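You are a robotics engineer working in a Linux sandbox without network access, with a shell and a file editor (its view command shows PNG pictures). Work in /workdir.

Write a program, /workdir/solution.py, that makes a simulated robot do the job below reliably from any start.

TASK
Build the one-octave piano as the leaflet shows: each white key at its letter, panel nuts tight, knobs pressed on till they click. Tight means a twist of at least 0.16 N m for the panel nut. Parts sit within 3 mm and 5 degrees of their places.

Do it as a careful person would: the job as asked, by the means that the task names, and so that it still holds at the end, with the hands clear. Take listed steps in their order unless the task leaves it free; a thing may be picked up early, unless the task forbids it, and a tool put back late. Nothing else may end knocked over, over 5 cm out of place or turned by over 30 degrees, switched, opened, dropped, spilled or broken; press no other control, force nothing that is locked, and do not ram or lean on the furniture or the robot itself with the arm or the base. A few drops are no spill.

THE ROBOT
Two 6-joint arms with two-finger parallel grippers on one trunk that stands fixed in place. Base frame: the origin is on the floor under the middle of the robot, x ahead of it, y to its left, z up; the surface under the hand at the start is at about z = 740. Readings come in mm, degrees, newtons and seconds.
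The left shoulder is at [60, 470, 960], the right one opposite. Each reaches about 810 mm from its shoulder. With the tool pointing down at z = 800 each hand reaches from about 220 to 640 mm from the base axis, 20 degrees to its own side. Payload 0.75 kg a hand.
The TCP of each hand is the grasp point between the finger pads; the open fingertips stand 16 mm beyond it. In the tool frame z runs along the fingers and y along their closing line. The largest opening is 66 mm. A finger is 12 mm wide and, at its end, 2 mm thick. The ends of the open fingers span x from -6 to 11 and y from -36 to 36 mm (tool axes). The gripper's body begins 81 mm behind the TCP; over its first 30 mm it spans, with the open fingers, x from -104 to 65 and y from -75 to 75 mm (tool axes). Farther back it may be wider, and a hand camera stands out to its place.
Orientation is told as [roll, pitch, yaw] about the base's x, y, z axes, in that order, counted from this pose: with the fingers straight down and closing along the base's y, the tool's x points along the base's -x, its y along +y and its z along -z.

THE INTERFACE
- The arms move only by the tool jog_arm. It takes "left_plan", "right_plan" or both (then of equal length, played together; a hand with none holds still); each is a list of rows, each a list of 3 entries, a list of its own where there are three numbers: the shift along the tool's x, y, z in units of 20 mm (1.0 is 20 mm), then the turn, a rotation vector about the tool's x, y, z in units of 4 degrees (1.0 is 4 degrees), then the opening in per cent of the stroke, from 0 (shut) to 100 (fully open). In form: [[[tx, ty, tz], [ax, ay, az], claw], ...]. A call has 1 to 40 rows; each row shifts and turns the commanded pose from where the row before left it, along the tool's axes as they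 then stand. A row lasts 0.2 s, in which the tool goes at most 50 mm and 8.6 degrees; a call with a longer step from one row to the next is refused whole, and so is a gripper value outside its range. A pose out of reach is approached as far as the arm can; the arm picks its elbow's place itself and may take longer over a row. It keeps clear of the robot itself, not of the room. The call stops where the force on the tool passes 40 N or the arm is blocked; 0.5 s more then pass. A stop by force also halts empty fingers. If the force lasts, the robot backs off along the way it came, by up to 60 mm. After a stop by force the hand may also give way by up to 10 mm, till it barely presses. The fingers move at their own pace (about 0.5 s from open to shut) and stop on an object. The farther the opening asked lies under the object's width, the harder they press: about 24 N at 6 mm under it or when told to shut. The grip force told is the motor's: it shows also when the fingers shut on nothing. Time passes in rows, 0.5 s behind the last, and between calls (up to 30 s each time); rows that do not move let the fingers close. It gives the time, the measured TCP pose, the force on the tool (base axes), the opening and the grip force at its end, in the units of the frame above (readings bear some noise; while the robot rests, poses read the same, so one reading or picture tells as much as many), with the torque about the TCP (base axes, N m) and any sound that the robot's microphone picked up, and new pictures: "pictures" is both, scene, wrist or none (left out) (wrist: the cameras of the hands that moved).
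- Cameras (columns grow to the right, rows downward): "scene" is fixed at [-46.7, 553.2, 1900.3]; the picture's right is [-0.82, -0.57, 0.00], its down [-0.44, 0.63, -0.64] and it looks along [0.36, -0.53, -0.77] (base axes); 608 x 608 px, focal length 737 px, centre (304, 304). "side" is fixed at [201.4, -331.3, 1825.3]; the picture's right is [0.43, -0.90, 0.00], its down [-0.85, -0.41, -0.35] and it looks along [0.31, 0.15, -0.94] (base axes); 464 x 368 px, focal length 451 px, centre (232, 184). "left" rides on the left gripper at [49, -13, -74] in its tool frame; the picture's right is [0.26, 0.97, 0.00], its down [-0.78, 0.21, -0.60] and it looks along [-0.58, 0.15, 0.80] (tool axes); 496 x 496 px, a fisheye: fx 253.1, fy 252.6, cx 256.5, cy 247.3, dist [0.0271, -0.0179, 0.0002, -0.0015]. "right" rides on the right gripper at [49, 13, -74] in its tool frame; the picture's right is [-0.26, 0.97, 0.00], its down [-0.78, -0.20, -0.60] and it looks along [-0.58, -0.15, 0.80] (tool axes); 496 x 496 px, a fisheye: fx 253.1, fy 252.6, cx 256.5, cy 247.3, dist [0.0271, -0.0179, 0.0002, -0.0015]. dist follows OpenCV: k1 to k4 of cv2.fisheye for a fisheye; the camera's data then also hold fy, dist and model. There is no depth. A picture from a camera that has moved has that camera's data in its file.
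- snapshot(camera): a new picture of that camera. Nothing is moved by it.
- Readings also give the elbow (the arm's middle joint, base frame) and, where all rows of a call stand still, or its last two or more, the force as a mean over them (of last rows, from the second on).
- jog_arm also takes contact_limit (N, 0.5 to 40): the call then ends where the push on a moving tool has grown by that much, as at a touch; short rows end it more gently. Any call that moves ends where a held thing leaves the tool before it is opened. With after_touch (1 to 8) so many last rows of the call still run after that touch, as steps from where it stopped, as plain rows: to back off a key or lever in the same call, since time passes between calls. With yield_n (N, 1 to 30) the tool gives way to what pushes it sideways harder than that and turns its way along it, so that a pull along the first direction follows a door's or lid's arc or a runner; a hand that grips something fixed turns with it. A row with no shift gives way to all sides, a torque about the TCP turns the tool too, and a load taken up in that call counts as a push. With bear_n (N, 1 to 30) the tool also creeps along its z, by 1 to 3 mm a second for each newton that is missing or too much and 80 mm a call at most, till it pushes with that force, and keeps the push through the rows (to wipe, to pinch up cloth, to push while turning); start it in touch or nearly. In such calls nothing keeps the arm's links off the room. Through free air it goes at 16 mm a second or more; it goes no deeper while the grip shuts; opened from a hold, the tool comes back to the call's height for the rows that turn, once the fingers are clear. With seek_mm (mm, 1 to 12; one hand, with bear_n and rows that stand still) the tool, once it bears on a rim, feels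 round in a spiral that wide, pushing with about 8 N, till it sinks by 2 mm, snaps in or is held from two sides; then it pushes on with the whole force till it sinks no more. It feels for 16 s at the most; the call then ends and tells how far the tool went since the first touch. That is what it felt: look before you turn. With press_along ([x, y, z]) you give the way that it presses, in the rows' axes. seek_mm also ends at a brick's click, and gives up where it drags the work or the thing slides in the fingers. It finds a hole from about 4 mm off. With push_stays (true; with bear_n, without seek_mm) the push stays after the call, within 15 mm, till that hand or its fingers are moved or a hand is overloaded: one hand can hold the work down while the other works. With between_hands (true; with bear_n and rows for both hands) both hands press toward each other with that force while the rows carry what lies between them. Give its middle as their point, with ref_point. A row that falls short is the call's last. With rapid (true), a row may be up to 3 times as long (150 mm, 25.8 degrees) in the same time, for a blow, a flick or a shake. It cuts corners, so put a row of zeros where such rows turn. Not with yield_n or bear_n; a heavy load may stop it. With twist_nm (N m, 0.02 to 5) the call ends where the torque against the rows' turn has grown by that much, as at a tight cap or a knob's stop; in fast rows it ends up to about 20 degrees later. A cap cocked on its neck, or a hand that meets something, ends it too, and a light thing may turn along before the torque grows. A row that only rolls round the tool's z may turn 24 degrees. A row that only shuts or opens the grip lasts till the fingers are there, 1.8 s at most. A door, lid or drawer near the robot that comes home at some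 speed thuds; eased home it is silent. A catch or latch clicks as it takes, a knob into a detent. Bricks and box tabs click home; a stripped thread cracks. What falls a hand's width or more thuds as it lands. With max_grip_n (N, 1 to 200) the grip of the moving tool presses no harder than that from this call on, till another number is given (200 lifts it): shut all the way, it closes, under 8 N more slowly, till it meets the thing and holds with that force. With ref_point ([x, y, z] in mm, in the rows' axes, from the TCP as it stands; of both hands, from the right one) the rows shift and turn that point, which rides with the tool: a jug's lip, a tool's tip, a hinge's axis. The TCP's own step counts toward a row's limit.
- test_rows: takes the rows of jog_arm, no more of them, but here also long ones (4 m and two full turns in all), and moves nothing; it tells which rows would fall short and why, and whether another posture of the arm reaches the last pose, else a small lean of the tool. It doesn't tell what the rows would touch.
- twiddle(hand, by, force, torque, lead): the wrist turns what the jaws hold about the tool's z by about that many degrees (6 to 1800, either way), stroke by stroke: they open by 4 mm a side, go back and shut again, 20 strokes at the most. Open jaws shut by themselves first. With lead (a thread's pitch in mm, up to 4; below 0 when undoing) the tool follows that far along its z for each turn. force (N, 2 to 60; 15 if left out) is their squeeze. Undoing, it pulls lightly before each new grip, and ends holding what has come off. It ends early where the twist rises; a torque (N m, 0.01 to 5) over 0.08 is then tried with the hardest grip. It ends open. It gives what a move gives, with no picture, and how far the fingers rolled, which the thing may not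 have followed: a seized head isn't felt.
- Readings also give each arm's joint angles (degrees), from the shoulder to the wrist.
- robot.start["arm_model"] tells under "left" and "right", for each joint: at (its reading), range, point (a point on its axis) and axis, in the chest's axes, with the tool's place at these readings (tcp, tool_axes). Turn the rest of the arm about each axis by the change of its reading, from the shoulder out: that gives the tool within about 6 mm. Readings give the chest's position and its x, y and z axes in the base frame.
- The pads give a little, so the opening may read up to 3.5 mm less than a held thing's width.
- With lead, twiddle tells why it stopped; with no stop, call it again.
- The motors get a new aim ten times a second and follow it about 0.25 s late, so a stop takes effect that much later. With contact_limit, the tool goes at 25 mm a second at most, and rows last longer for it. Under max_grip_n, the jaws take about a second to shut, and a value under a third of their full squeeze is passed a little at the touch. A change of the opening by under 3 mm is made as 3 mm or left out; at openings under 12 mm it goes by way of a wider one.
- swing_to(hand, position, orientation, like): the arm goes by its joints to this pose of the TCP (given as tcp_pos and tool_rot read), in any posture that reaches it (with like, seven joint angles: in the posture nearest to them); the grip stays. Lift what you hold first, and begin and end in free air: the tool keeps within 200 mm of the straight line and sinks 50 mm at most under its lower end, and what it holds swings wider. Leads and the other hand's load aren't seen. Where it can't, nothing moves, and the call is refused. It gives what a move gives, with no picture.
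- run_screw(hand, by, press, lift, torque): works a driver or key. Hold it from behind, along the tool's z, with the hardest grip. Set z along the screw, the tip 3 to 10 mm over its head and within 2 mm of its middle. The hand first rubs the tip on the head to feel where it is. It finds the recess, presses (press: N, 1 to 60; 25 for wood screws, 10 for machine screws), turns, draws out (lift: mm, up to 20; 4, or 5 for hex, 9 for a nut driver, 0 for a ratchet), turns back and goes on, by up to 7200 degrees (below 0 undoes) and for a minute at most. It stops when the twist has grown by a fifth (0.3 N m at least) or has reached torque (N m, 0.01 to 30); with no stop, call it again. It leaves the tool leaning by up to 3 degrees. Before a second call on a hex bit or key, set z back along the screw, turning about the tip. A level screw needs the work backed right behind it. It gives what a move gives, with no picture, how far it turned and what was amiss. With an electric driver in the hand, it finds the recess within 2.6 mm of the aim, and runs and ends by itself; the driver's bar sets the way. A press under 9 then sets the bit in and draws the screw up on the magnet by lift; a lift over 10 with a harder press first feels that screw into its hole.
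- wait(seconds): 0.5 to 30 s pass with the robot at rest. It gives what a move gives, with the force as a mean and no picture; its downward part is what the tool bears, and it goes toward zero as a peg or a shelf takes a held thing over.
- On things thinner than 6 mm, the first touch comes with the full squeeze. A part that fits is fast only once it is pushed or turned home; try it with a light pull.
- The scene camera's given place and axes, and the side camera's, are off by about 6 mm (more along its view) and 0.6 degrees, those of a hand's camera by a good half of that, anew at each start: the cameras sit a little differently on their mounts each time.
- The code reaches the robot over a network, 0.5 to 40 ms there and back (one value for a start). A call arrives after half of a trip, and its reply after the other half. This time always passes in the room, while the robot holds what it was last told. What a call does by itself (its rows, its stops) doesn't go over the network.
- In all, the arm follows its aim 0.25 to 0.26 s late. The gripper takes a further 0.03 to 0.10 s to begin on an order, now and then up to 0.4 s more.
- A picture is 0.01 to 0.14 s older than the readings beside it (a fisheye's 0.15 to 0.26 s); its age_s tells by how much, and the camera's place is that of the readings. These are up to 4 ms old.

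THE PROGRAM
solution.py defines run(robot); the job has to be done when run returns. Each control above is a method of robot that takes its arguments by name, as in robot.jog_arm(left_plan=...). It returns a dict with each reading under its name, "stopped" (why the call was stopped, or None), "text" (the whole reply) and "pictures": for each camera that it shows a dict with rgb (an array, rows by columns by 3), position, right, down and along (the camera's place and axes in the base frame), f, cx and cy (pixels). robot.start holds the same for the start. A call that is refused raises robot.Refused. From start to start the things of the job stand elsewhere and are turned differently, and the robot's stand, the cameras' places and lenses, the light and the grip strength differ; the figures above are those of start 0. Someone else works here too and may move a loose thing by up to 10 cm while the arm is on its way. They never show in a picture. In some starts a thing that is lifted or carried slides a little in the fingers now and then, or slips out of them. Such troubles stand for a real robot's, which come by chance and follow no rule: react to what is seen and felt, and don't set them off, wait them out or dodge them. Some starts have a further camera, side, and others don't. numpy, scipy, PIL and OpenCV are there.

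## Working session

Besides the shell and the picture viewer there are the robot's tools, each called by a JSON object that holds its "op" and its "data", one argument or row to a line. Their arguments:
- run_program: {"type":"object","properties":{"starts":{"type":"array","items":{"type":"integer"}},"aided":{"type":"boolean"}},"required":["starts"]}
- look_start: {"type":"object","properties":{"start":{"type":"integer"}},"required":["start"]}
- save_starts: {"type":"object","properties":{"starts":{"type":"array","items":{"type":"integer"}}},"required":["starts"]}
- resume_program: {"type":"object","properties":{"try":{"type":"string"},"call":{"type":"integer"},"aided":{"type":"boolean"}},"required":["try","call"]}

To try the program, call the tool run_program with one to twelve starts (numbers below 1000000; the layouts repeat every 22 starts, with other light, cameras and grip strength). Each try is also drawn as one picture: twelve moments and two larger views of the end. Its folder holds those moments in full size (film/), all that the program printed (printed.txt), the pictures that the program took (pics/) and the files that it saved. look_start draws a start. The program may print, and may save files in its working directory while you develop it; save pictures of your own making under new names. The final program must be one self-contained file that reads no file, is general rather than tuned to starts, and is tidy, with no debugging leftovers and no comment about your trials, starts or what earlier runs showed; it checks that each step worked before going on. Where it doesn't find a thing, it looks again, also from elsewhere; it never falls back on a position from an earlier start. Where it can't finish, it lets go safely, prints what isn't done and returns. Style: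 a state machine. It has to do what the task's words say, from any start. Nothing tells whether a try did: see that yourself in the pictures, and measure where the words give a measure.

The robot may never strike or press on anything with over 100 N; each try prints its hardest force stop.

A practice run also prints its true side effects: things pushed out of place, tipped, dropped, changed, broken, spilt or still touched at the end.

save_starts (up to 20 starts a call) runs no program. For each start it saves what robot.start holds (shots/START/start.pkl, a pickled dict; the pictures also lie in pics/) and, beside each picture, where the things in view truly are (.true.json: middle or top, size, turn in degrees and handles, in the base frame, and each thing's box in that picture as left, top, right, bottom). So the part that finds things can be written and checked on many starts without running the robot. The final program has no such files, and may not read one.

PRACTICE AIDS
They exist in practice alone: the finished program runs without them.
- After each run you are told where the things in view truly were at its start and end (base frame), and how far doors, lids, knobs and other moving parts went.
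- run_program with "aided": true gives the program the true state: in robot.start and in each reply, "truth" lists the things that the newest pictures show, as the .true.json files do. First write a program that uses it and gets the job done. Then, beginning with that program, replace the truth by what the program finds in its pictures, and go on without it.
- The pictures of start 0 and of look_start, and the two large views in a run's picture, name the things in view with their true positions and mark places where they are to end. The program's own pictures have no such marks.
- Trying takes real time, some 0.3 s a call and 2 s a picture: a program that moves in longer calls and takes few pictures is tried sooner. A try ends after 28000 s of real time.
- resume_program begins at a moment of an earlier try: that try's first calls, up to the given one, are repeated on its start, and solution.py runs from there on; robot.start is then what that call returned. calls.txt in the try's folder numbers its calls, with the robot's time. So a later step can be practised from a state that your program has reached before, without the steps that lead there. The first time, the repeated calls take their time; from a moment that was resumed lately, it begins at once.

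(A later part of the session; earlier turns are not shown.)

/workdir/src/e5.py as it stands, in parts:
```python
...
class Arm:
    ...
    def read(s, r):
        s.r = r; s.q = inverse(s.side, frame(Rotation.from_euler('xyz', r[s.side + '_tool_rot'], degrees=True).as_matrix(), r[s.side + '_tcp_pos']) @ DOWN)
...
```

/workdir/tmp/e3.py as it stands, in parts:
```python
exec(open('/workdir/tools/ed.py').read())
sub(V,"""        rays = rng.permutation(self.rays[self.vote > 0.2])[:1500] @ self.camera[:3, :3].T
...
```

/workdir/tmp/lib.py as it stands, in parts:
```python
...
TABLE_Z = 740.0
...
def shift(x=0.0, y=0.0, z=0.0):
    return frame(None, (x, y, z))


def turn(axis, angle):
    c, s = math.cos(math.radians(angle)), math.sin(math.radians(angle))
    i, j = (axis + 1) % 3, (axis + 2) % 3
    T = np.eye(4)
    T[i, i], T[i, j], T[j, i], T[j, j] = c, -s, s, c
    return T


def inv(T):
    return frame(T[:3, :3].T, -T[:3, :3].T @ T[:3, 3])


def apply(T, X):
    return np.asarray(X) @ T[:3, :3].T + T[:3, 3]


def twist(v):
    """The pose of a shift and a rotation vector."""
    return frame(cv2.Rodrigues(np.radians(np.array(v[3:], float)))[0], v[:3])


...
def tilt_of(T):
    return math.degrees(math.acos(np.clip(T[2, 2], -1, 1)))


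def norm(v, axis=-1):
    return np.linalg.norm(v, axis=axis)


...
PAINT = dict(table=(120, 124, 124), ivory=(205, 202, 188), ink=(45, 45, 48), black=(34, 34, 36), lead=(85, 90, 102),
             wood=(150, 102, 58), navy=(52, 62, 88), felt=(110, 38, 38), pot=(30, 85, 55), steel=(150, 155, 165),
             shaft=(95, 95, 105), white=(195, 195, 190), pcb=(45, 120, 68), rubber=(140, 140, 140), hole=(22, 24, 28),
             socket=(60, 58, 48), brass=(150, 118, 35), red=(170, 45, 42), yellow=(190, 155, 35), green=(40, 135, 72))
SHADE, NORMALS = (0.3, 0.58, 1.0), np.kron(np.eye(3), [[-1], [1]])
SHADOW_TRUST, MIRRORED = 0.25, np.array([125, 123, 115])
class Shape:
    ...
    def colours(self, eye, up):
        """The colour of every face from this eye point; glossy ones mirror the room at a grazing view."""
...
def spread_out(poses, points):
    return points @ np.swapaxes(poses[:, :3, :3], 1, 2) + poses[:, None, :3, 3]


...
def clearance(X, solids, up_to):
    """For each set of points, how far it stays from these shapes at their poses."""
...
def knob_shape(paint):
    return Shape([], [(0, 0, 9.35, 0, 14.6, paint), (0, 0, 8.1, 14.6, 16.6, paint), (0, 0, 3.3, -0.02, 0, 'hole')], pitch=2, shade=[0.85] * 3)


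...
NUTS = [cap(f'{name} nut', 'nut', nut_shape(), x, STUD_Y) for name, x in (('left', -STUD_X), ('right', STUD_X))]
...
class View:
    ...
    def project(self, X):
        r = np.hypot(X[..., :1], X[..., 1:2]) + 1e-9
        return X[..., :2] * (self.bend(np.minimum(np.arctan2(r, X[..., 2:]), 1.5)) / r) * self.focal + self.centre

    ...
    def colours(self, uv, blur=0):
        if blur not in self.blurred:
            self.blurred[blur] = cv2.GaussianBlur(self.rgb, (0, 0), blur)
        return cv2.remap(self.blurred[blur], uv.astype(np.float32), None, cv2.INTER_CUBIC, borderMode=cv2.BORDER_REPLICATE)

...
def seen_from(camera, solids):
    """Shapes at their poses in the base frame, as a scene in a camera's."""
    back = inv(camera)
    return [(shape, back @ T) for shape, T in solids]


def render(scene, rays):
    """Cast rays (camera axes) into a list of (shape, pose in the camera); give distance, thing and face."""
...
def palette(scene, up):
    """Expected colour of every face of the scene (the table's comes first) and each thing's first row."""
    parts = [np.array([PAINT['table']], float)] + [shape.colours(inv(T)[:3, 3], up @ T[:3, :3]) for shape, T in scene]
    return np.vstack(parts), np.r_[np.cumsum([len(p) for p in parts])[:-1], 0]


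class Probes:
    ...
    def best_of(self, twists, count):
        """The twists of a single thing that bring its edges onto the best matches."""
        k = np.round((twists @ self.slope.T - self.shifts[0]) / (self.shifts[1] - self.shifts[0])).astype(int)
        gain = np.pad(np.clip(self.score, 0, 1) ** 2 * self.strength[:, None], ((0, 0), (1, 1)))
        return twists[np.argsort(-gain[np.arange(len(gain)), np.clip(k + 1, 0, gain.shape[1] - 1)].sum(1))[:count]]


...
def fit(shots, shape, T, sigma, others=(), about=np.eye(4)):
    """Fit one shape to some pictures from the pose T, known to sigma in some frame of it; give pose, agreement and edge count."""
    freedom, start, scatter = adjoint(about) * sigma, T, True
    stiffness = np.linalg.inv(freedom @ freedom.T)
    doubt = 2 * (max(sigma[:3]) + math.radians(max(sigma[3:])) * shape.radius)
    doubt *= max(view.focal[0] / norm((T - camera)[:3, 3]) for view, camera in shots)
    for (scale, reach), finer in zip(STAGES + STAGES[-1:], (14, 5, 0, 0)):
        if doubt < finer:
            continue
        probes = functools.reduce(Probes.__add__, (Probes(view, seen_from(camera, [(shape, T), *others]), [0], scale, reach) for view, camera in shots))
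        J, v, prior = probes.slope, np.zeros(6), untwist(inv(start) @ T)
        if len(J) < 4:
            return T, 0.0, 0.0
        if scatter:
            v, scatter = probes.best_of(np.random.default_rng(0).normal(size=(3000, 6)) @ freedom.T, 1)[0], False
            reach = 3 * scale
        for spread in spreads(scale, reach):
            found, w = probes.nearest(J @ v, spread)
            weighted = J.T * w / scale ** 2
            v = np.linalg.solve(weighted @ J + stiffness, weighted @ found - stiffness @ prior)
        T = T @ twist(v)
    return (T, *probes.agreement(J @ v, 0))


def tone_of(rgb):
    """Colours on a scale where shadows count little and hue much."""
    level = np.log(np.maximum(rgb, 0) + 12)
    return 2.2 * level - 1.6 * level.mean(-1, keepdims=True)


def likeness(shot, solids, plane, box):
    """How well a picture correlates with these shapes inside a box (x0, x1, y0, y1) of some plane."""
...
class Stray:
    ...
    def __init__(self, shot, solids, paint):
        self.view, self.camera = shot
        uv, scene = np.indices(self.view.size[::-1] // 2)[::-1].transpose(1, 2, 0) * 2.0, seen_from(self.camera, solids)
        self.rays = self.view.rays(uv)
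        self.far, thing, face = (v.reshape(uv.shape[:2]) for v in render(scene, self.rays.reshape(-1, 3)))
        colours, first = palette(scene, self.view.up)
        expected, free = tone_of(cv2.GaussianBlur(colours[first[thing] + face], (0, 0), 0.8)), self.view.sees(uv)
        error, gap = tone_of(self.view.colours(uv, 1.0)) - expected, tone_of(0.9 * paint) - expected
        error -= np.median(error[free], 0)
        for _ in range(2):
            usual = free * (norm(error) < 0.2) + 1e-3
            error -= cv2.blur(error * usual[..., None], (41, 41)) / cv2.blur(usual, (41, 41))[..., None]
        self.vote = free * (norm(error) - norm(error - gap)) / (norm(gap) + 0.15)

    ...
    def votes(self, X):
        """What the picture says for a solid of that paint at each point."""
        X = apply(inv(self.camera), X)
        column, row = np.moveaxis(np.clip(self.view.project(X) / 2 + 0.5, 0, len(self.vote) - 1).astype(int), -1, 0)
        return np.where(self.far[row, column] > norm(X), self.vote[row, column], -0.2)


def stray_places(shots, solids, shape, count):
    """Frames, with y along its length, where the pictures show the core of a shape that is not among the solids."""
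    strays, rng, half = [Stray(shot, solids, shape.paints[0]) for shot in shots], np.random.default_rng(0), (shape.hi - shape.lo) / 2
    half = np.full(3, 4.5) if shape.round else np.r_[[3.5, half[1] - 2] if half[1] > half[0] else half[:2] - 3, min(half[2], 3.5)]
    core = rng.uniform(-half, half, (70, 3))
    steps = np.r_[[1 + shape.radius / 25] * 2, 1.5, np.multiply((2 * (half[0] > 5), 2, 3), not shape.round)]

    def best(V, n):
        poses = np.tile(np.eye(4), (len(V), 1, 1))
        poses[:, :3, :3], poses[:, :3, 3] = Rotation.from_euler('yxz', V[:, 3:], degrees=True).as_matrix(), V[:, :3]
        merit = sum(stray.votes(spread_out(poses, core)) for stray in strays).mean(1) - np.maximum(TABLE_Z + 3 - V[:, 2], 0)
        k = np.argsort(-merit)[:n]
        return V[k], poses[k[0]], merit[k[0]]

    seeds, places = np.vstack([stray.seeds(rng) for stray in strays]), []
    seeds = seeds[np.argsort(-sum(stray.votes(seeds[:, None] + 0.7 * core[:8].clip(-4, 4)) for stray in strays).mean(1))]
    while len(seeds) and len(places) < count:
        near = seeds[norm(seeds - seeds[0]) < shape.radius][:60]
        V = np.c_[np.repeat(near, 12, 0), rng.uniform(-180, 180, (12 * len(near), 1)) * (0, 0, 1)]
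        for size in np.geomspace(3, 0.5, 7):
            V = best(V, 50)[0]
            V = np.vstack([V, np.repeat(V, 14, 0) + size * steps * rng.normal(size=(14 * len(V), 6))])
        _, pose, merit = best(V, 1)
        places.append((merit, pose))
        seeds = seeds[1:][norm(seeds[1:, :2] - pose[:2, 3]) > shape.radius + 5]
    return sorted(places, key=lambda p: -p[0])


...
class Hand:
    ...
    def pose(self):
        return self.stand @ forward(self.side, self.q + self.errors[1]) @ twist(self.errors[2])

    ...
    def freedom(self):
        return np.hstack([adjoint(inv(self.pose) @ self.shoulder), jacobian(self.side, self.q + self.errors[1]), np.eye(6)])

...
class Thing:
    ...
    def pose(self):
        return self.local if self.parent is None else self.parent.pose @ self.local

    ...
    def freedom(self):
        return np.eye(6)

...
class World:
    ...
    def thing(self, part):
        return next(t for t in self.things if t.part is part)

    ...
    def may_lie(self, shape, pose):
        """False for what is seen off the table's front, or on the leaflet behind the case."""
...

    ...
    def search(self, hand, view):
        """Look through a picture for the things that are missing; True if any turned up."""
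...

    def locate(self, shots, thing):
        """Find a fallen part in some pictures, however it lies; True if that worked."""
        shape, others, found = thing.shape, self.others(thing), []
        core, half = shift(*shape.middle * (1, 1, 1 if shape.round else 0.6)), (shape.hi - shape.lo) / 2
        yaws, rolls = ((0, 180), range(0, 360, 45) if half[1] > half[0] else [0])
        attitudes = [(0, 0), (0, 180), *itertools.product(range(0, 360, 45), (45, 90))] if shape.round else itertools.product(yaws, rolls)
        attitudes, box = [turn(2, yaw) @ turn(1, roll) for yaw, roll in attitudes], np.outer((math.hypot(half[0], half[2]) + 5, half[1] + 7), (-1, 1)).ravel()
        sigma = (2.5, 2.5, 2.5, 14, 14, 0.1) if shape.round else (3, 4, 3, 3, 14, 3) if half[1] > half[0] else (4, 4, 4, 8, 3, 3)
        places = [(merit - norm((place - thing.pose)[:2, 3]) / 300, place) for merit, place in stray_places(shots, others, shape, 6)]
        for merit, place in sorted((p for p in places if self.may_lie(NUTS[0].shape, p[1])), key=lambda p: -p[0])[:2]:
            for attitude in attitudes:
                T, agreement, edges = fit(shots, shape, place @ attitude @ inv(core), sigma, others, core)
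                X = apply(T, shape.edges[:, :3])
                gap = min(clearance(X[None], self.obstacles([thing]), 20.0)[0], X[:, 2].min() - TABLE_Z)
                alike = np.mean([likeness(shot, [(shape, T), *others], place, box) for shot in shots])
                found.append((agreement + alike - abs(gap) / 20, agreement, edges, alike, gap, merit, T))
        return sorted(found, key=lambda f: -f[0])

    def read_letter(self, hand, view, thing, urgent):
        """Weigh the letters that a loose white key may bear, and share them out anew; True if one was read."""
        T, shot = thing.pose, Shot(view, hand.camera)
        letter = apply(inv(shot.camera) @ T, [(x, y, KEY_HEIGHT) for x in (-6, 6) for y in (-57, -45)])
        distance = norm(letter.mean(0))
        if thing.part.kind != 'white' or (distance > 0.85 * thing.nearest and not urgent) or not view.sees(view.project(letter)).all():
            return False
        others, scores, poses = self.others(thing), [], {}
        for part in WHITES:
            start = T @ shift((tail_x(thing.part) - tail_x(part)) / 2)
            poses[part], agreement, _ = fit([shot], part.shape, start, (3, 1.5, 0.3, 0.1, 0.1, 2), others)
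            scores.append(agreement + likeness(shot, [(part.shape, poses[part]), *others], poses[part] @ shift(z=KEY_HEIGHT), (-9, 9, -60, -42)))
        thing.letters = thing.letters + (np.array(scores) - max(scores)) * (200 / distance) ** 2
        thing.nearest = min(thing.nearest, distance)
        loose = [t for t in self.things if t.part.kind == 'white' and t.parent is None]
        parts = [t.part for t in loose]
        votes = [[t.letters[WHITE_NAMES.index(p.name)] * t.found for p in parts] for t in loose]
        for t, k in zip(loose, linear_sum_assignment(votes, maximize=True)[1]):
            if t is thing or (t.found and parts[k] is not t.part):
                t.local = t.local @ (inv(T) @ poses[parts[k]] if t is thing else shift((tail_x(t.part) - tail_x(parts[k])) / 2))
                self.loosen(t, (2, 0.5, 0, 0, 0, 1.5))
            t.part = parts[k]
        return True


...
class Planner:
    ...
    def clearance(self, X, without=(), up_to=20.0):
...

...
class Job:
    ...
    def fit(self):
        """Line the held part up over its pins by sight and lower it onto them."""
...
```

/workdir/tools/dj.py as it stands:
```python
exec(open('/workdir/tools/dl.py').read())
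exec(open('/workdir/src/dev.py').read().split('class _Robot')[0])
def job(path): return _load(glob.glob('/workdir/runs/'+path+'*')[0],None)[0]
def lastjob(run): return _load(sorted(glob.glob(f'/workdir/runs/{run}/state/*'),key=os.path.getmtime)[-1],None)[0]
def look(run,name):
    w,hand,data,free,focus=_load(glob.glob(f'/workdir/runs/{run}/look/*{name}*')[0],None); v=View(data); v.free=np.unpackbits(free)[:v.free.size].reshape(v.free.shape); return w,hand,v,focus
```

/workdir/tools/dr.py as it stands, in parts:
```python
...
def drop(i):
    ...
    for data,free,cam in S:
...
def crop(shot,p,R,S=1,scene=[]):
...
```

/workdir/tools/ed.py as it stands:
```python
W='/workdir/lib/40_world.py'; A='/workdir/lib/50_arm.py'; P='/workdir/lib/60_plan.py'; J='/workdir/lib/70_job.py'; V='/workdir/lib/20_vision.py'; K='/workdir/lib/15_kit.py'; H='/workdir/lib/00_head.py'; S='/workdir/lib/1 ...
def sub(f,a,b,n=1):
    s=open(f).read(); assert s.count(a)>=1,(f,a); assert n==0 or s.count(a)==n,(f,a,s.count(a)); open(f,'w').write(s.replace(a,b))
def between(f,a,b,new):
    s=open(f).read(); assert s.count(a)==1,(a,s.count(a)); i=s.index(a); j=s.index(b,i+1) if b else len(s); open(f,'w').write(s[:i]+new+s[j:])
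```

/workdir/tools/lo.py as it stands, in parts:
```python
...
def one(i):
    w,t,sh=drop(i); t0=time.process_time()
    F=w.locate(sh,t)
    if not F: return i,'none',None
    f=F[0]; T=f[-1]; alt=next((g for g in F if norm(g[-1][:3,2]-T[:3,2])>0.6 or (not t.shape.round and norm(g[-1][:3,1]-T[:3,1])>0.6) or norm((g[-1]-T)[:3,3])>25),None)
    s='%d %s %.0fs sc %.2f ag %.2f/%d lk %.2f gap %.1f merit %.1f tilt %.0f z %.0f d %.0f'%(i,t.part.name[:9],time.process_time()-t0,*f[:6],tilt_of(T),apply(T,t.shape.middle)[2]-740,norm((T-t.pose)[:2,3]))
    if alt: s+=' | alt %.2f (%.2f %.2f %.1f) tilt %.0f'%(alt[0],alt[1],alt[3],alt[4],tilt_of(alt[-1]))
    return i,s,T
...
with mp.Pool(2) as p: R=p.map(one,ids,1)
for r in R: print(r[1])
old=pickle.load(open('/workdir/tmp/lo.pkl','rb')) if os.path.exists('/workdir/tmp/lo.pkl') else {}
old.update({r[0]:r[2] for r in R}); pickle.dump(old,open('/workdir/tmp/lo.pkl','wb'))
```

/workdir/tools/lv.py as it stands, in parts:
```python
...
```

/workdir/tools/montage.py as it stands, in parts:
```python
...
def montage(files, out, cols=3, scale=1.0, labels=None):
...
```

View /workdir/tmp/a.png

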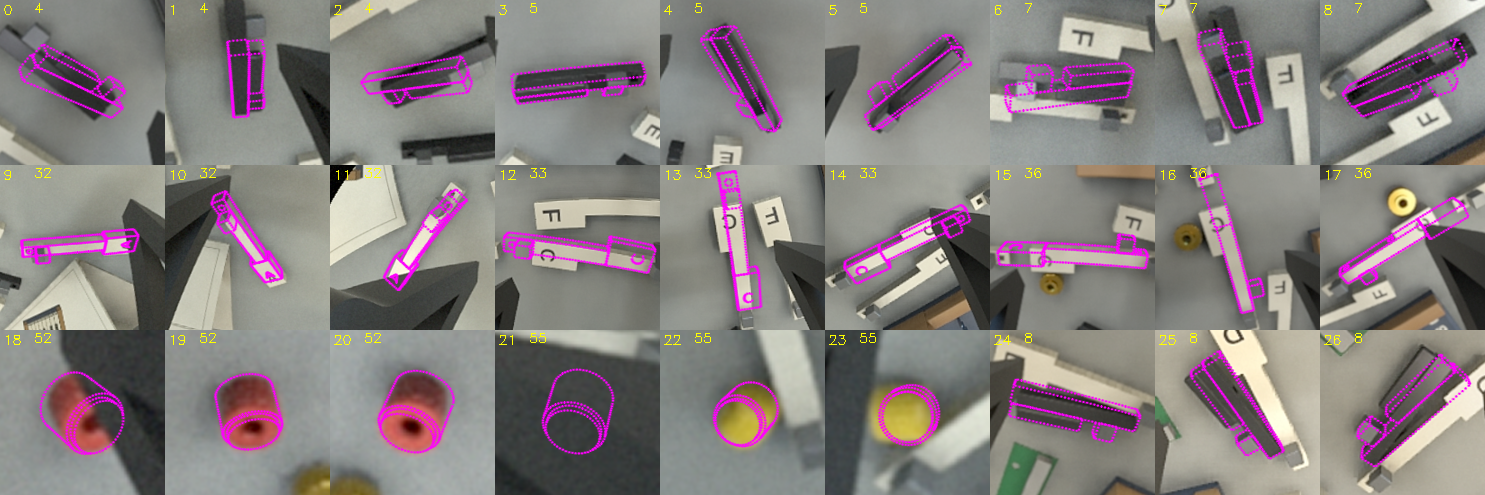

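```bash
cd /workdir; cat > tmp/e4.py <<'E'
exec(open('/workdir/tools/ed.py').read())
sub(V,"""        merit = sum(stray.votes(spread_out(poses, core)) for stray in strays).mean(1) - np.maximum(TABLE_Z + 3 - V[:, 2], 0)
""","""        X = spread_out(poses, core)
        merit = sum(stray.votes(X) for stray in strays).mean(1) - np.maximum(TABLE_Z + 1 - X[..., 2].min(1), 0) - norm(V[:, 3:5]) / 100
""")
sub(K,"(0, 0, 3.3, -0.02, 0, 'hole')]","(0, 0, 2.7, -0.02, 0, 'hole')]")
between(W,"    def locate(self","    def read_letter(self",'''    def locate(self, shots, thing):
        """The pose of a fallen part, however it lies, that some pictures bear out best, and how well they do."""
        shape, others, obstacles = thing.shape, self.others(thing), self.obstacles([thing])
        half, (core, attitudes, sigma) = (shape.hi - shape.lo) / 2, ways_to_lie(shape)
        box = np.outer((math.hypot(half[0], half[2]) + 5, half[1] + 10), (-1, 1)).ravel()

        def tried(place, T, sigma):
            T, agreement, edges = fit(shots, shape, T, sigma, others, core)
            X = apply(T, shape.edges[:, :3])
            gap = min(clearance(X[None], obstacles, 20.0)[0], X[:, 2].min() - TABLE_Z)
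            alike = np.mean(sorted(likeness(shot, [(shape, T), *others], place, box) for shot in shots)[1:])
            return agreement + alike - abs(gap) / 20 - 0.15 * abs(math.sin(math.radians(2 * tilt_of(T)))), place, T, (agreement, edges, alike, gap)

        places = [(merit - norm((place - thing.pose)[:2, 3]) / 300, place) for merit, place in stray_places(shots, others, shape, 6)]
        places = sorted((p for p in places if self.may_lie(NUTS[0].shape, p[1])), key=lambda p: -p[0])[:2]
        found = sorted((tried(place, place @ A @ inv(core), sigma) for (_, place), A in itertools.product(places, attitudes)), key=lambda f: -f[0])
        found += [tried(place, T, 0.7 * sigma) for _, place, T, _ in found[:5]]
        return sorted(found, key=lambda f: -f[0])

''')
sub(V,"def stray_places(",'''def ways_to_lie(shape):
    """The frame of a shape's core, the attitudes from which to fit it when it has fallen, and how far off they may be."""
    if shape.round:
        core, turns, sigma = shape.middle, [(0, 0), (0, 180), *itertools.product(range(0, 360, 45), (45, 90))], (2.5, 2.5, 2.5, 12, 12, 0.1)
    elif shape.hi[1] > shape.hi[0]:
        core, turns, sigma = (0, -8, 8), itertools.product((0, 180), range(0, 360, 45)), (3, 9, 3, 3, 14, 3)
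    else:
        core, turns, sigma = shape.middle, ((0, 0), (180, 0)), (5, 6, 4, 8, 3, 3)
    return shift(*core), [turn(2, yaw) @ turn(1, roll) for yaw, roll in turns], np.array(sigma)


def stray_places(''')
E
python tmp/e4.py; python - <<'E'
s=open('/workdir/tools/lo.py').read()
s=s.replace("F=w.locate(sh,t)","F=[(f[0],*f[3],0,f[2]) for f in w.locate(sh,t)]").replace(" merit %.1f","%.0s").replace("for r in R: print(r[1])","for r in R:\n    m=re.search(r'sc (\\S+).*alt (\\S+)',r[1])\n    if len(sys.argv)>1 or not m or float(m[1])<1.5 or float(m[1])-float(m[2])<0.15: print(r[1])")
open('/workdir/tools/lo.py','w').write(s)
E
python tools/lo.py;  VIEWS=[0,1,2] N=9 python tools/lv.py 4 5 7 32 33 36 52 55 8
```

```text
7 black key 4s sc 1.25 ag 0.52/308 lk 0.86 gap 0.2 tilt 63 z 12 d 7 | alt 0.99 (0.30 0.77 1.4) tilt 89
8 black key 3s sc 1.29 ag 0.43/234 lk 0.92 gap -0.7 tilt 85 z 13 d 12 | alt 1.18 (0.37 0.83 -0.3) tilt 1
10 black key 4s sc 1.44 ag 0.63/247 lk 0.82 gap -0.0 tilt 93 z 18 d 23 | alt 0.88 (0.43 0.74 -2.9) tilt 51
12 green kno 3s sc 1.77 ag 0.87/87 lk 0.93 gap -0.4 tilt 89 z 9 d 69 | alt 1.68 (0.75 0.93 0.0) tilt 89
13 green kno 3s sc 1.44 ag 0.59/80 lk 0.89 gap 0.2 tilt 5 z 9 d 12 | alt 1.26 (0.40 0.87 0.1) tilt 92
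14 green kno 3s sc 1.70 ag 0.77/102 lk 0.93 gap -0.0 tilt 90 z 9 d 26 | alt 1.65 (0.74 0.92 -0.2) tilt 88
15 green kno 3s sc 1.59 ag 0.73/85 lk 0.91 gap -1.1 tilt 90 z 8 d 91 | alt 1.55 (0.66 0.92 -0.2) tilt 89
21 key F 5s sc 1.61 ag 0.83/262 lk 0.80 gap 0.1 tilt 1 z 13 d 18 | alt 1.58 (0.78 0.81 -0.1) tilt 1
29 wide key  5s sc 1.45 ag 0.82/269 lk 0.74 gap 0.1 tilt 111 z 28 d 33 | alt 1.22 (0.67 0.66 0.2) tilt 111
32 key A 4s sc 1.29 ag 0.87/250 lk 0.42 gap -0.1 tilt 0 z 13 d 12 | alt 0.62 (0.29 0.56 -4.6) tilt 90
34 key B 4s sc 0.83 ag 0.49/302 lk 0.44 gap -1.3 tilt 174 z 7 d 28 | alt 0.78 (0.40 0.46 -1.4) tilt 91
36 key C 4s sc 1.47 ag 0.84/303 lk 0.63 gap -0.0 tilt 0 z 13 d 5 | alt 0.72 (0.31 0.45 -0.5) tilt 92
46 left nut 3s sc 1.01 ag 0.37/79 lk 0.75 gap 1.5 tilt 7 z 22 d 94 | alt 1.00 (0.48 0.88 -4.9) tilt 156
50 red knob 3s sc 1.65 ag 0.72/99 lk 0.95 gap 0.4 tilt 92 z 10 d 12 | alt 1.61 (0.68 0.95 0.1) tilt 85
52 red knob 2s sc 1.75 ag 0.87/66 lk 0.90 gap -0.3 tilt 179 z 8 d 63 | alt 1.63 (0.79 0.92 -0.2) tilt 13
55 yellow kn 2s sc 0.96 ag 0.51/54 lk 0.47 gap 0.3 tilt 91 z 14 d 104 | alt 0.96 (0.64 0.47 1.3) tilt 73
```

View /workdir/tmp/a.png

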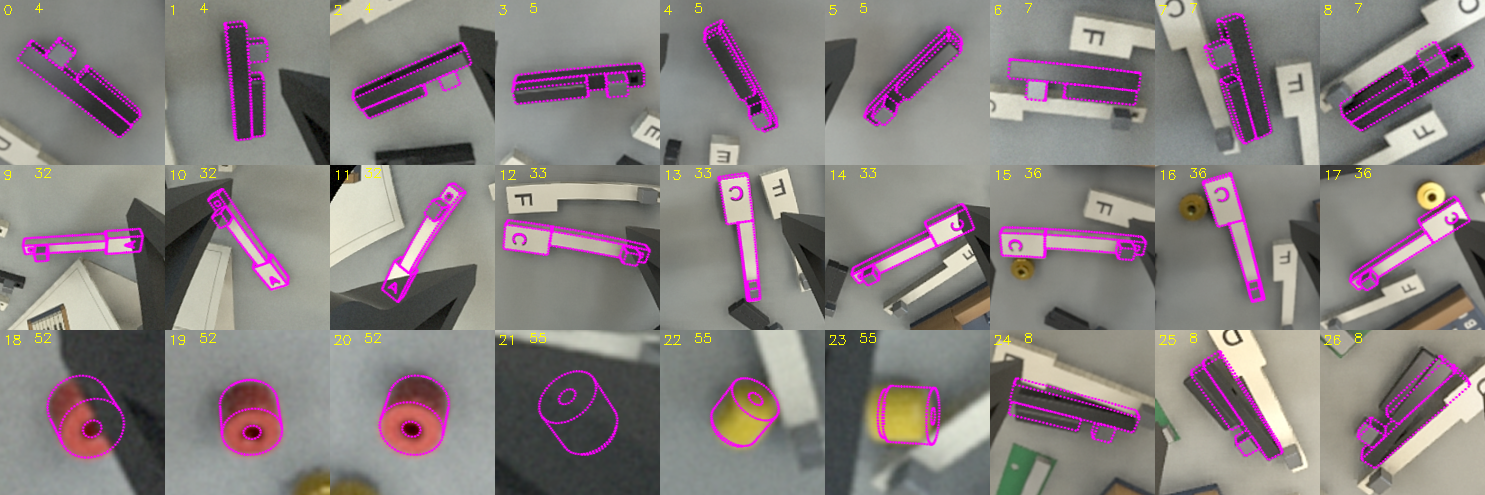

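```bash
cd /workdir; cat > tmp/e5.py <<'E'
exec(open('/workdir/tools/ed.py').read())
sub(V,"""            v, scatter = probes.best_of(np.random.default_rng(0).normal(size=(3000, 6)) @ freedom.T, 1)[0], False
            reach = 3 * scale
""","""            twists = noise = np.random.default_rng(0).normal(size=(3000, 6)) @ freedom.T
            for size in (0.5, 0.25)[:len(shots) - 1]:
                twists = np.repeat(probes.best_of(twists, 30), 100, 0) + size * noise
            v, scatter, reach = probes.best_of(twists, 1)[0], False, 3 * scale
""")
E
python tmp/e5.py; python tools/lo.py; cat > tmp/a.py <<'E'
exec(open('/workdir/tools/dr.py').read())
for i in (8,34,7):
    w,t,sh=drop(i); F=w.locate(sh,t)
    print(i,[(round(m,2),(T[:3,3]).round(),Rotation.from_matrix(T[:3,:3]).as_euler('yxz',degrees=True).round()) for m,T in stray_places(sh,w.others(t),t.shape,3)])
    print(F[0][2][:3,3], [ (o.part.name,round(o.agreement,2),o.pose[:3,3].round()) for o in w.things if o.found and norm((o.pose-t.pose)[:2,3])<90])
E
python tmp/a.py
```

```text
7 black key 4s sc 1.25 ag 0.52/313 lk 0.86 gap 0.1 tilt 63 z 12 d 7 | alt 1.00 (0.32 0.73 -0.4) tilt 82
8 black key 4s sc 1.29 ag 0.43/234 lk 0.92 gap -0.7 tilt 85 z 13 d 12 | alt 1.14 (0.38 0.83 -0.9) tilt 2
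10 black key 4s sc 1.44 ag 0.64/249 lk 0.82 gap -0.1 tilt 93 z 18 d 23 | alt 0.89 (0.43 0.74 -2.8) tilt 51
12 green kno 3s sc 1.78 ag 0.89/82 lk 0.93 gap -0.5 tilt 87 z 9 d 69 | alt 1.68 (0.75 0.93 0.0) tilt 89
13 green kno 3s sc 1.46 ag 0.61/80 lk 0.89 gap 0.2 tilt 4 z 9 d 12 | alt 1.28 (0.42 0.87 0.0) tilt 92
14 green kno 2s sc 1.70 ag 0.77/101 lk 0.93 gap -0.0 tilt 90 z 9 d 25 | alt 1.65 (0.74 0.92 -0.2) tilt 88
15 green kno 3s sc 1.59 ag 0.73/84 lk 0.91 gap -1.1 tilt 90 z 8 d 91 | alt 1.55 (0.65 0.92 -0.2) tilt 89
21 key F 5s sc 1.61 ag 0.83/260 lk 0.80 gap 0.1 tilt 1 z 13 d 18 | alt 1.58 (0.78 0.81 -0.1) tilt 1
29 wide key  5s sc 1.45 ag 0.82/258 lk 0.74 gap 0.1 tilt 111 z 28 d 33 | alt 1.25 (0.66 0.69 0.1) tilt 69
32 key A 4s sc 1.29 ag 0.87/250 lk 0.42 gap -0.1 tilt 0 z 13 d 12 | alt 0.64 (0.31 0.57 -4.9) tilt 90
34 key B 4s sc 1.37 ag 0.86/282 lk 0.52 gap -0.1 tilt 92 z 8 d 17 | alt 0.83 (0.49 0.44 -1.3) tilt 174
35 key D 6s sc 1.16 ag 0.41/337 lk 0.83 gap 1.3 tilt 94 z 23 d 15 | alt 1.13 (0.41 0.82 2.0) tilt 90
36 key C 3s sc 1.47 ag 0.84/303 lk 0.63 gap -0.0 tilt 0 z 13 d 5 | alt 0.72 (0.30 0.45 -0.5) tilt 92
46 left nut 3s sc 1.08 ag 0.55/83 lk 0.89 gap -5.1 tilt 23 z 11 d 106 | alt 1.01 (0.49 0.88 -4.8) tilt 156
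50 red knob 3s sc 1.66 ag 0.73/96 lk 0.95 gap 0.2 tilt 92 z 10 d 12 | alt 1.61 (0.68 0.95 -0.0) tilt 85
55 yellow kn 2s sc 0.97 ag 0.52/55 lk 0.47 gap 0.3 tilt 91 z 14 d 104 | alt 0.96 (0.64 0.47 1.3) tilt 72
8 [(np.float64(1.85), array([404.,  36., 752.]), array([  0.,  -1., -77.])), (np.float64(0.64), array([241., -13., 745.]), array([  -0.,    0., -161.])), (np.float64(0.55), array([247.,  62., 745.]), array([0., 0., 6.]))]
[401.47  40.02 751.44] [('key D', np.float64(0.9), array([401.,  49., 740.]))]
34 [(np.float64(2.04), array([ 473., -270.,  759.]), array([ 0.,  3., 67.])), (np.float64(0.36), array([ 228., -196.,  755.]), array([  0.,  13., -71.])), (np.float64(0.25), array([ 368., -136.,  767.]), array([  0.,  -1., 175.]))]
[ 472.24 -277.56  748.86] [('key G', np.float64(0.88), array([ 489., -361.,  740.]))]
7 [(np.float64(1.41), array([ 551., -394.,  757.]), array([  0.,  -1., -96.])), (np.float64(1.24), array([ 573., -397.,  751.]), array([ 0., 16., 86.])), (np.float64(0.28), array([ 379., -265.,  770.]), array([  0.,   0., -13.]))]
[ 551.71 -387.9   746.27] [('key F', np.float64(0.81), array([ 610., -366.,  740.])), ('key C', np.float64(0.77), array([ 542., -422.,  740.]))]
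```

```bash
cd /workdir; cat > tmp/e5.py <<'E'
exec(open('/workdir/tools/ed.py').read())
sub(V,"(3, 9, 3, 3, 14, 3)","(5, 9, 5, 5, 14, 4)")
sub(W,"""        found += [tried(place, T, 0.7 * sigma) for _, place, T, _ in found[:5]]
""","""        for _ in range(2):
            found = sorted(found + [tried(place, T, 0.8 * sigma) for _, place, T, _ in found[:5]], key=lambda f: -f[0])
""")
E
python tmp/e5.py; python tools/lo.py; python tools/lo.py 8 7 35 >/dev/null;  VIEWS=[0,1,2] N=6 python tools/lv.py 7 8
```

```text
7 black key 5s sc 1.26 ag 0.53/306 lk 0.86 gap 0.2 tilt 63 z 12 d 7 | alt 1.00 (0.42 0.70 0.1) tilt 114
8 black key 4s sc 1.29 ag 0.43/231 lk 0.92 gap -0.8 tilt 84 z 13 d 12 | alt 1.19 (0.39 0.82 -0.2) tilt 2
10 black key 5s sc 1.48 ag 0.65/253 lk 0.85 gap -0.1 tilt 93 z 18 d 23 | alt 0.87 (0.45 0.74 -3.5) tilt 52
12 green kno 3s sc 1.78 ag 0.89/82 lk 0.93 gap -0.5 tilt 87 z 9 d 69 | alt 1.68 (0.75 0.93 0.0) tilt 89
13 green kno 3s sc 1.47 ag 0.61/79 lk 0.89 gap 0.1 tilt 5 z 9 d 13 | alt 1.28 (0.42 0.87 0.0) tilt 92
14 green kno 3s sc 1.70 ag 0.77/101 lk 0.93 gap -0.0 tilt 90 z 9 d 25 | alt 1.65 (0.74 0.92 -0.2) tilt 88
15 green kno 3s sc 1.59 ag 0.73/84 lk 0.91 gap -1.1 tilt 90 z 8 d 91 | alt 1.56 (0.65 0.92 -0.1) tilt 89
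21 key F 5s sc 1.62 ag 0.83/259 lk 0.80 gap 0.1 tilt 1 z 13 d 18 | alt 1.58 (0.78 0.81 -0.1) tilt 1
29 wide key  6s sc 1.46 ag 0.82/262 lk 0.74 gap 0.1 tilt 111 z 28 d 33 | alt 1.25 (0.66 0.70 0.2) tilt 69
32 key A 5s sc 1.29 ag 0.87/250 lk 0.42 gap -0.1 tilt 0 z 13 d 12 | alt 0.60 (0.39 0.57 -6.9) tilt 91
34 key B 5s sc 1.38 ag 0.86/287 lk 0.53 gap -0.0 tilt 91 z 9 d 17 | alt 0.83 (0.39 0.50 -0.0) tilt 102
35 key D 7s sc 1.18 ag 0.44/344 lk 0.81 gap 1.2 tilt 88 z 23 d 27 | alt 1.16 (0.41 0.83 1.3) tilt 94
36 key C 5s sc 1.47 ag 0.84/303 lk 0.63 gap -0.0 tilt 0 z 13 d 5 | alt 0.73 (0.31 0.45 -0.5) tilt 92
46 left nut 3s sc 1.43 ag 0.79/63 lk 0.93 gap -4.7 tilt 10 z 8 d 109 | alt 1.03 (0.50 0.87 -4.6) tilt 156
50 red knob 3s sc 1.66 ag 0.73/95 lk 0.95 gap 0.2 tilt 92 z 10 d 12 | alt 1.61 (0.68 0.95 0.0) tilt 85
52 red knob 3s sc 1.75 ag 0.87/66 lk 0.90 gap -0.3 tilt 179 z 8 d 63 | alt 1.60 (0.77 0.92 -0.2) tilt 16
55 yellow kn 3s sc 0.99 ag 0.54/54 lk 0.47 gap 0.1 tilt 87 z 14 d 105 | alt 0.96 (0.64 0.47 1.2) tilt 72
```

View /workdir/tmp/a.png

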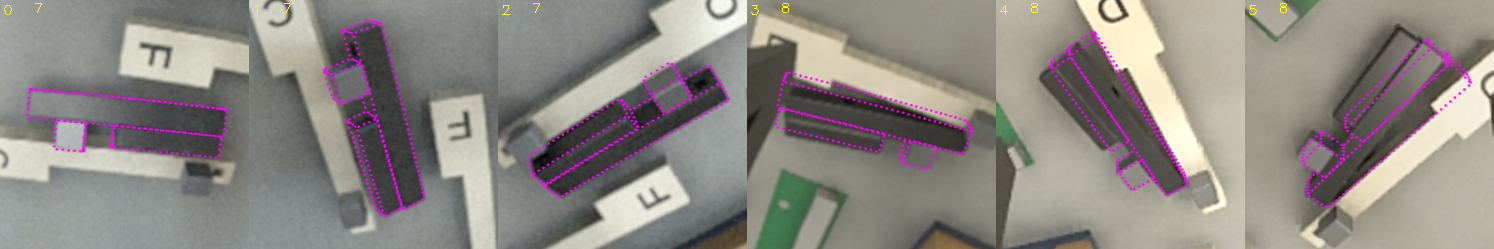

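```bash
cd /workdir; cat > tmp/e5.py <<'E'
exec(open('/workdir/tools/ed.py').read())
sub(V,"(5, 9, 5, 5, 14, 4)","(4, 9, 4, 4, 14, 3)")
between(W,"        found = sorted((tried(place, place @ A","    def read_letter",'''        found, rng = [tried(place, place @ A @ inv(core), sigma) for (_, place), A in itertools.product(places, attitudes)], np.random.default_rng(0)
        for kept in (12, 8, 5, 3):
            found = sorted(found, key=lambda f: -f[0])[:kept]
            for i in list(range(len(found))) * (24 // kept):
                _, place, T, _ = found[i]
                found[i] = max(found[i], tried(place, T @ core @ twist(rng.normal(0, sigma)) @ inv(core), 0.6 * sigma), key=lambda f: f[0])
        return sorted(found, key=lambda f: -f[0])

''')
E
python tmp/e5.py; sed -i 's/if len(sys.argv)>1 or not m or float(m\[1\])<1.5 or float(m\[1\])-float(m\[2\])<0.15/if len(sys.argv)>1 or float(re.search(r"sc (\\S+)",r[1])[1])<1.5 or m and float(m[1])-float(m[2])<0.15/' tools/lo.py; python tools/lo.py
```

```text
7 black key 14s sc 1.29 ag 0.56/289 lk 0.86 gap 0.1 tilt 64 z 12 d 7
8 black key 12s sc 1.46 ag 0.67/221 lk 0.90 gap -2.1 tilt 89 z 5 d 15 | alt 1.10 (0.35 0.84 -1.3) tilt 3
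10 black key 13s sc 1.48 ag 0.65/258 lk 0.85 gap -0.1 tilt 93 z 19 d 23
13 green kno 7s sc 1.47 ag 0.61/83 lk 0.90 gap 0.1 tilt 6 z 9 d 13 | alt 1.28 (0.42 0.87 0.0) tilt 92
29 wide key  18s sc 1.46 ag 0.82/269 lk 0.74 gap 0.1 tilt 111 z 28 d 33 | alt 1.27 (0.72 0.66 0.2) tilt 111
34 key B 14s sc 1.38 ag 0.86/282 lk 0.53 gap -0.0 tilt 91 z 9 d 17 | alt 0.85 (0.50 0.45 -1.2) tilt 174
36 key C 13s sc 1.47 ag 0.84/302 lk 0.63 gap 0.0 tilt 0 z 13 d 5 | alt 0.77 (0.37 0.45 -1.0) tilt 89
46 left nut 6s sc 1.59 ag 0.89/82 lk 0.95 gap -4.7 tilt 3 z 8 d 111 | alt 1.52 (0.85 0.93 -4.9) tilt 177
50 red knob 7s sc 1.66 ag 0.72/93 lk 0.95 gap -0.0 tilt 91 z 9 d 12 | alt 1.60 (0.66 0.95 0.1) tilt 88
52 red knob 6s sc 1.74 ag 0.87/69 lk 0.90 gap -0.4 tilt 179 z 8 d 63 | alt 1.70 (0.82 0.92 0.3) tilt 5
55 yellow kn 6s sc 0.99 ag 0.57/51 lk 0.46 gap -0.7 tilt 92 z 9 d 111 | alt 0.94 (0.63 0.46 -0.1) tilt 49
```

```bash
cd /workdir; cat > tmp/e5.py <<'E'
exec(open('/workdir/tools/ed.py').read())
sub(S,"SHADE, NORMALS =","PAINT |= {'dark ' + name: np.multiply(rgb, 0.3) for name, rgb in PAINT.items()}\nSHADE, NORMALS =")
sub(K,"(0, 0, 2.7, -0.02, 0, 'hole')]","(0, 0, 2.7, -0.02, 0, 'dark ' + paint)]")
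sub(W,"for merit, place in stray_places(shots, others, shape, 6)]","for merit, place in stray_places(shots, others, shape, 6) if merit > 0.6]")
E
python tmp/e5.py; cat > tmp/a.py <<'E'
exec(open('/workdir/tools/dr.py').read())
L=pickle.load(open('/workdir/tmp/lo.pkl','rb'))
def inner(shot,solids,T,shape,r):
    view,scene=shot.view,seen_from(shot.camera,solids)
    out=[]
    for z in (0,shape.hi[2]):
        X=np.stack(np.broadcast_arrays(np.linspace(-r,r,16),np.linspace(-r,r,16)[:,None],z),-1); X=apply(inv(shot.camera)@T,X)
        uv=view.project(X); _,th,f=render(scene,(X/norm(X)[...,None]).reshape(-1,3)); col,first=palette(scene,view.up)
        a=tone_of(cv2.GaussianBlur(col[first[th]+f].reshape(16,16,3),(0,0),1.2)); b=tone_of(view.colours(uv,.6))
        a,b=(c-c.mean((0,1)) for c in (a,b)); out.append(((a-b)**2).mean())
    return np.mean(out)
for i in (12,13,14,15,50,51,52,53,54,39,40,42,43,44,49):
    w,t,sh=drop(i); T=L[i]; shape=t.shape; o=w.others(t); core,_,sig=ways_to_lie(shape); s=''
    for A in (np.eye(4),turn(1,180)):
        U,ag,ed=fit(sh,shape,T@core@A@inv(core),sig*.3,o,core)
        pl=shift(*apply(U,shape.middle))
        s+=' | ag %.2f/%d'%(ag,ed)+''.join(' lk%d %.2f'%(r,np.mean(sorted(likeness(x,[(shape,U),*o],pl,(-r,r,-r,r)) for x in sh)[1:])) for r in (18,9,6))
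    print(i,'tilt %.0f'%tilt_of(T),s)
E
python tmp/a.py
```

```text
12 tilt 89  | ag 0.90/82 lk18 0.93 lk9 0.69 lk6 0.00 | ag 0.74/104 lk18 0.93 lk9 0.78 lk6 0.53
13 tilt 6  | ag 0.61/82 lk18 0.90 lk9 0.60 lk6 0.00 | ag 0.42/95 lk18 0.88 lk9 0.40 lk6 -0.21
14 tilt 91  | ag 0.80/105 lk18 0.93 lk9 0.50 lk6 0.00 | ag 0.76/103 lk18 0.92 lk9 0.48 lk6 0.00
15 tilt 90  | ag 0.75/85 lk18 0.91 lk9 0.67 lk6 -0.00 | ag 0.63/110 lk18 0.92 lk9 0.74 lk6 0.50
50 tilt 91  | ag 0.72/97 lk18 0.95 lk9 0.62 lk6 0.00 | ag 0.68/108 lk18 0.95 lk9 0.61 lk6 0.00
51 tilt 2  | ag 0.82/78 lk18 0.96 lk9 0.69 lk6 0.00 | ag 0.54/93 lk18 0.95 lk9 0.55 lk6 -0.13
52 tilt 179  | ag 0.87/67 lk18 0.93 lk9 0.54 lk6 0.34 | ag 0.80/56 lk18 0.92 lk9 0.54 lk6 0.00
53 tilt 6  | ag 0.73/73 lk18 0.95 lk9 0.65 lk6 -0.00 | ag 0.47/98 lk18 0.95 lk9 0.51 lk6 -0.16
54 tilt 5  | ag 0.80/69 lk18 0.96 lk9 0.70 lk6 0.00 | ag 0.51/96 lk18 0.95 lk9 0.56 lk6 -0.12
39 tilt 179  | ag 0.76/157 lk18 0.92 lk9 0.50 lk6 0.57 | ag 0.65/134 lk18 0.91 lk9 0.49 lk6 0.59
40 tilt 1  | ag 0.87/136 lk18 0.93 lk9 0.25 lk6 0.32 | ag 0.70/154 lk18 0.92 lk9 0.19 lk6 0.28
42 tilt 178  | ag 0.77/155 lk18 0.94 lk9 0.39 lk6 0.54 | ag 0.64/123 lk18 0.93 lk9 0.38 lk6 0.55
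43 tilt 3  | ag 0.89/133 lk18 0.94 lk9 0.30 lk6 0.41 | ag 0.73/156 lk18 0.94 lk9 0.26 lk6 0.35
44 tilt 180  | ag 0.79/137 lk18 0.92 lk9 0.46 lk6 0.56 | ag 0.70/125 lk18 0.92 lk9 0.45 lk6 0.59
49 tilt 179  | ag 0.85/149 lk18 0.91 lk9 0.26 lk6 0.36 | ag 0.69/128 lk18 0.91 lk9 0.25 lk6 0.44
```

```bash
cd /workdir; cat > tmp/a.py <<'E'
exec(open('/workdir/tools/dr.py').read())
L=pickle.load(open('/workdir/tmp/lo.pkl','rb')); ims=[]
for i in (12,15,14,50):
    w,t,sh=drop(i)
    for k in range(3): ims.append(crop(sh[k],apply(L[i],t.shape.middle),20,6))
montage(ims,'/workdir/tmp/a.png',6)
E
python tmp/a.py
```

```text
(no output)
```

View /workdir/tmp/a.png

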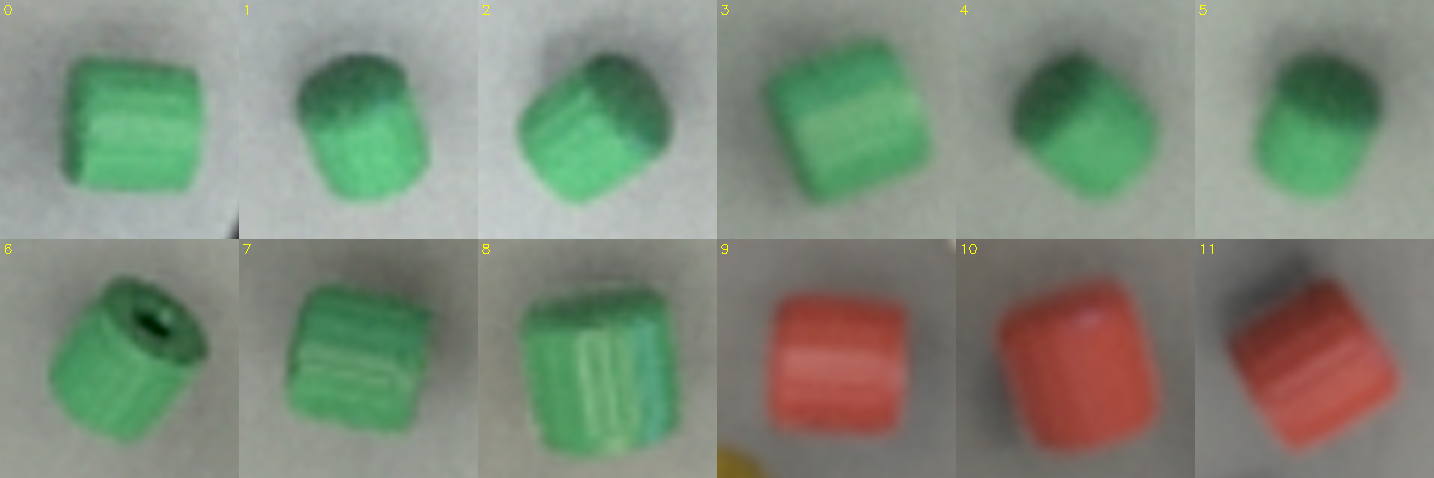

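```bash
cd /workdir; cat > tmp/a.py <<'E'
exec(open('/workdir/tools/dr.py').read())
L=pickle.load(open('/workdir/tmp/lo.pkl','rb'))
for i in (12,13,14,15,50,51,52,53,54,39,40,42,43,44,49):
    w,t,sh=drop(i); T=L[i]; shape=t.shape; o=w.others(t); core,_,sig=ways_to_lie(shape); s=''
    for A in (np.eye(4),turn(1,180)):
        U,ag,ed=fit(sh,shape,T@core@A@inv(core),sig*.3,o,core)
        s+=' | ag %.2f'%(ag)+' %s'%np.array([likeness(x,[(shape,U),*o],U,(-5,5,-5,5)) for x in sh])
    print(i,'tilt %.0f'%tilt_of(T),s)
E
python tmp/a.py
```

```text
12 tilt 89  | ag 0.90 [ 0.  0. -0.] | ag 0.74 [-0.01  0.09  0.06]
13 tilt 6  | ag 0.61 [ 0. -0. -0.] | ag 0.42 [-0.05 -0.02 -0.04]
14 tilt 91  | ag 0.80 [ 0.67 -0.07  0.  ] | ag 0.76 [-0.   -0.    0.16]
15 tilt 90  | ag 0.75 [ 0. -0. -0.] | ag 0.63 [0.07 0.12 0.09]
50 tilt 91  | ag 0.72 [ 0. -0.  0.] | ag 0.68 [ 0.    0.01 -0.1 ]
51 tilt 2  | ag 0.82 [ 0.  0. -0.] | ag 0.54 [-0.   -0.03 -0.01]
52 tilt 179  | ag 0.87 [0.   0.51 0.59] | ag 0.80 [ 0. -0. -0.]
53 tilt 6  | ag 0.73 [ 0. -0. -0.] | ag 0.47 [-0.05 -0.05  0.04]
54 tilt 5  | ag 0.80 [-0.  0. -0.] | ag 0.51 [-0.01 -0.02  0.06]
39 tilt 179  | ag 0.76 [0.28 0.61 0.13] | ag 0.65 [0.19 0.75 0.23]
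40 tilt 1  | ag 0.87 [0.25 0.15 0.15] | ag 0.70 [0.32 0.18 0.05]
42 tilt 178  | ag 0.77 [ 0.23  0.61 -0.16] | ag 0.64 [0.17 0.61 0.03]
43 tilt 3  | ag 0.89 [0.44 0.24 0.11] | ag 0.73 [0.42 0.21 0.07]
44 tilt 180  | ag 0.79 [ 0.07  0.69 -0.31] | ag 0.70 [ 0.41  0.78 -0.1 ]
49 tilt 179  | ag 0.85 [0.01 0.04 0.13] | ag 0.69 [0.29 0.23 0.34]
```

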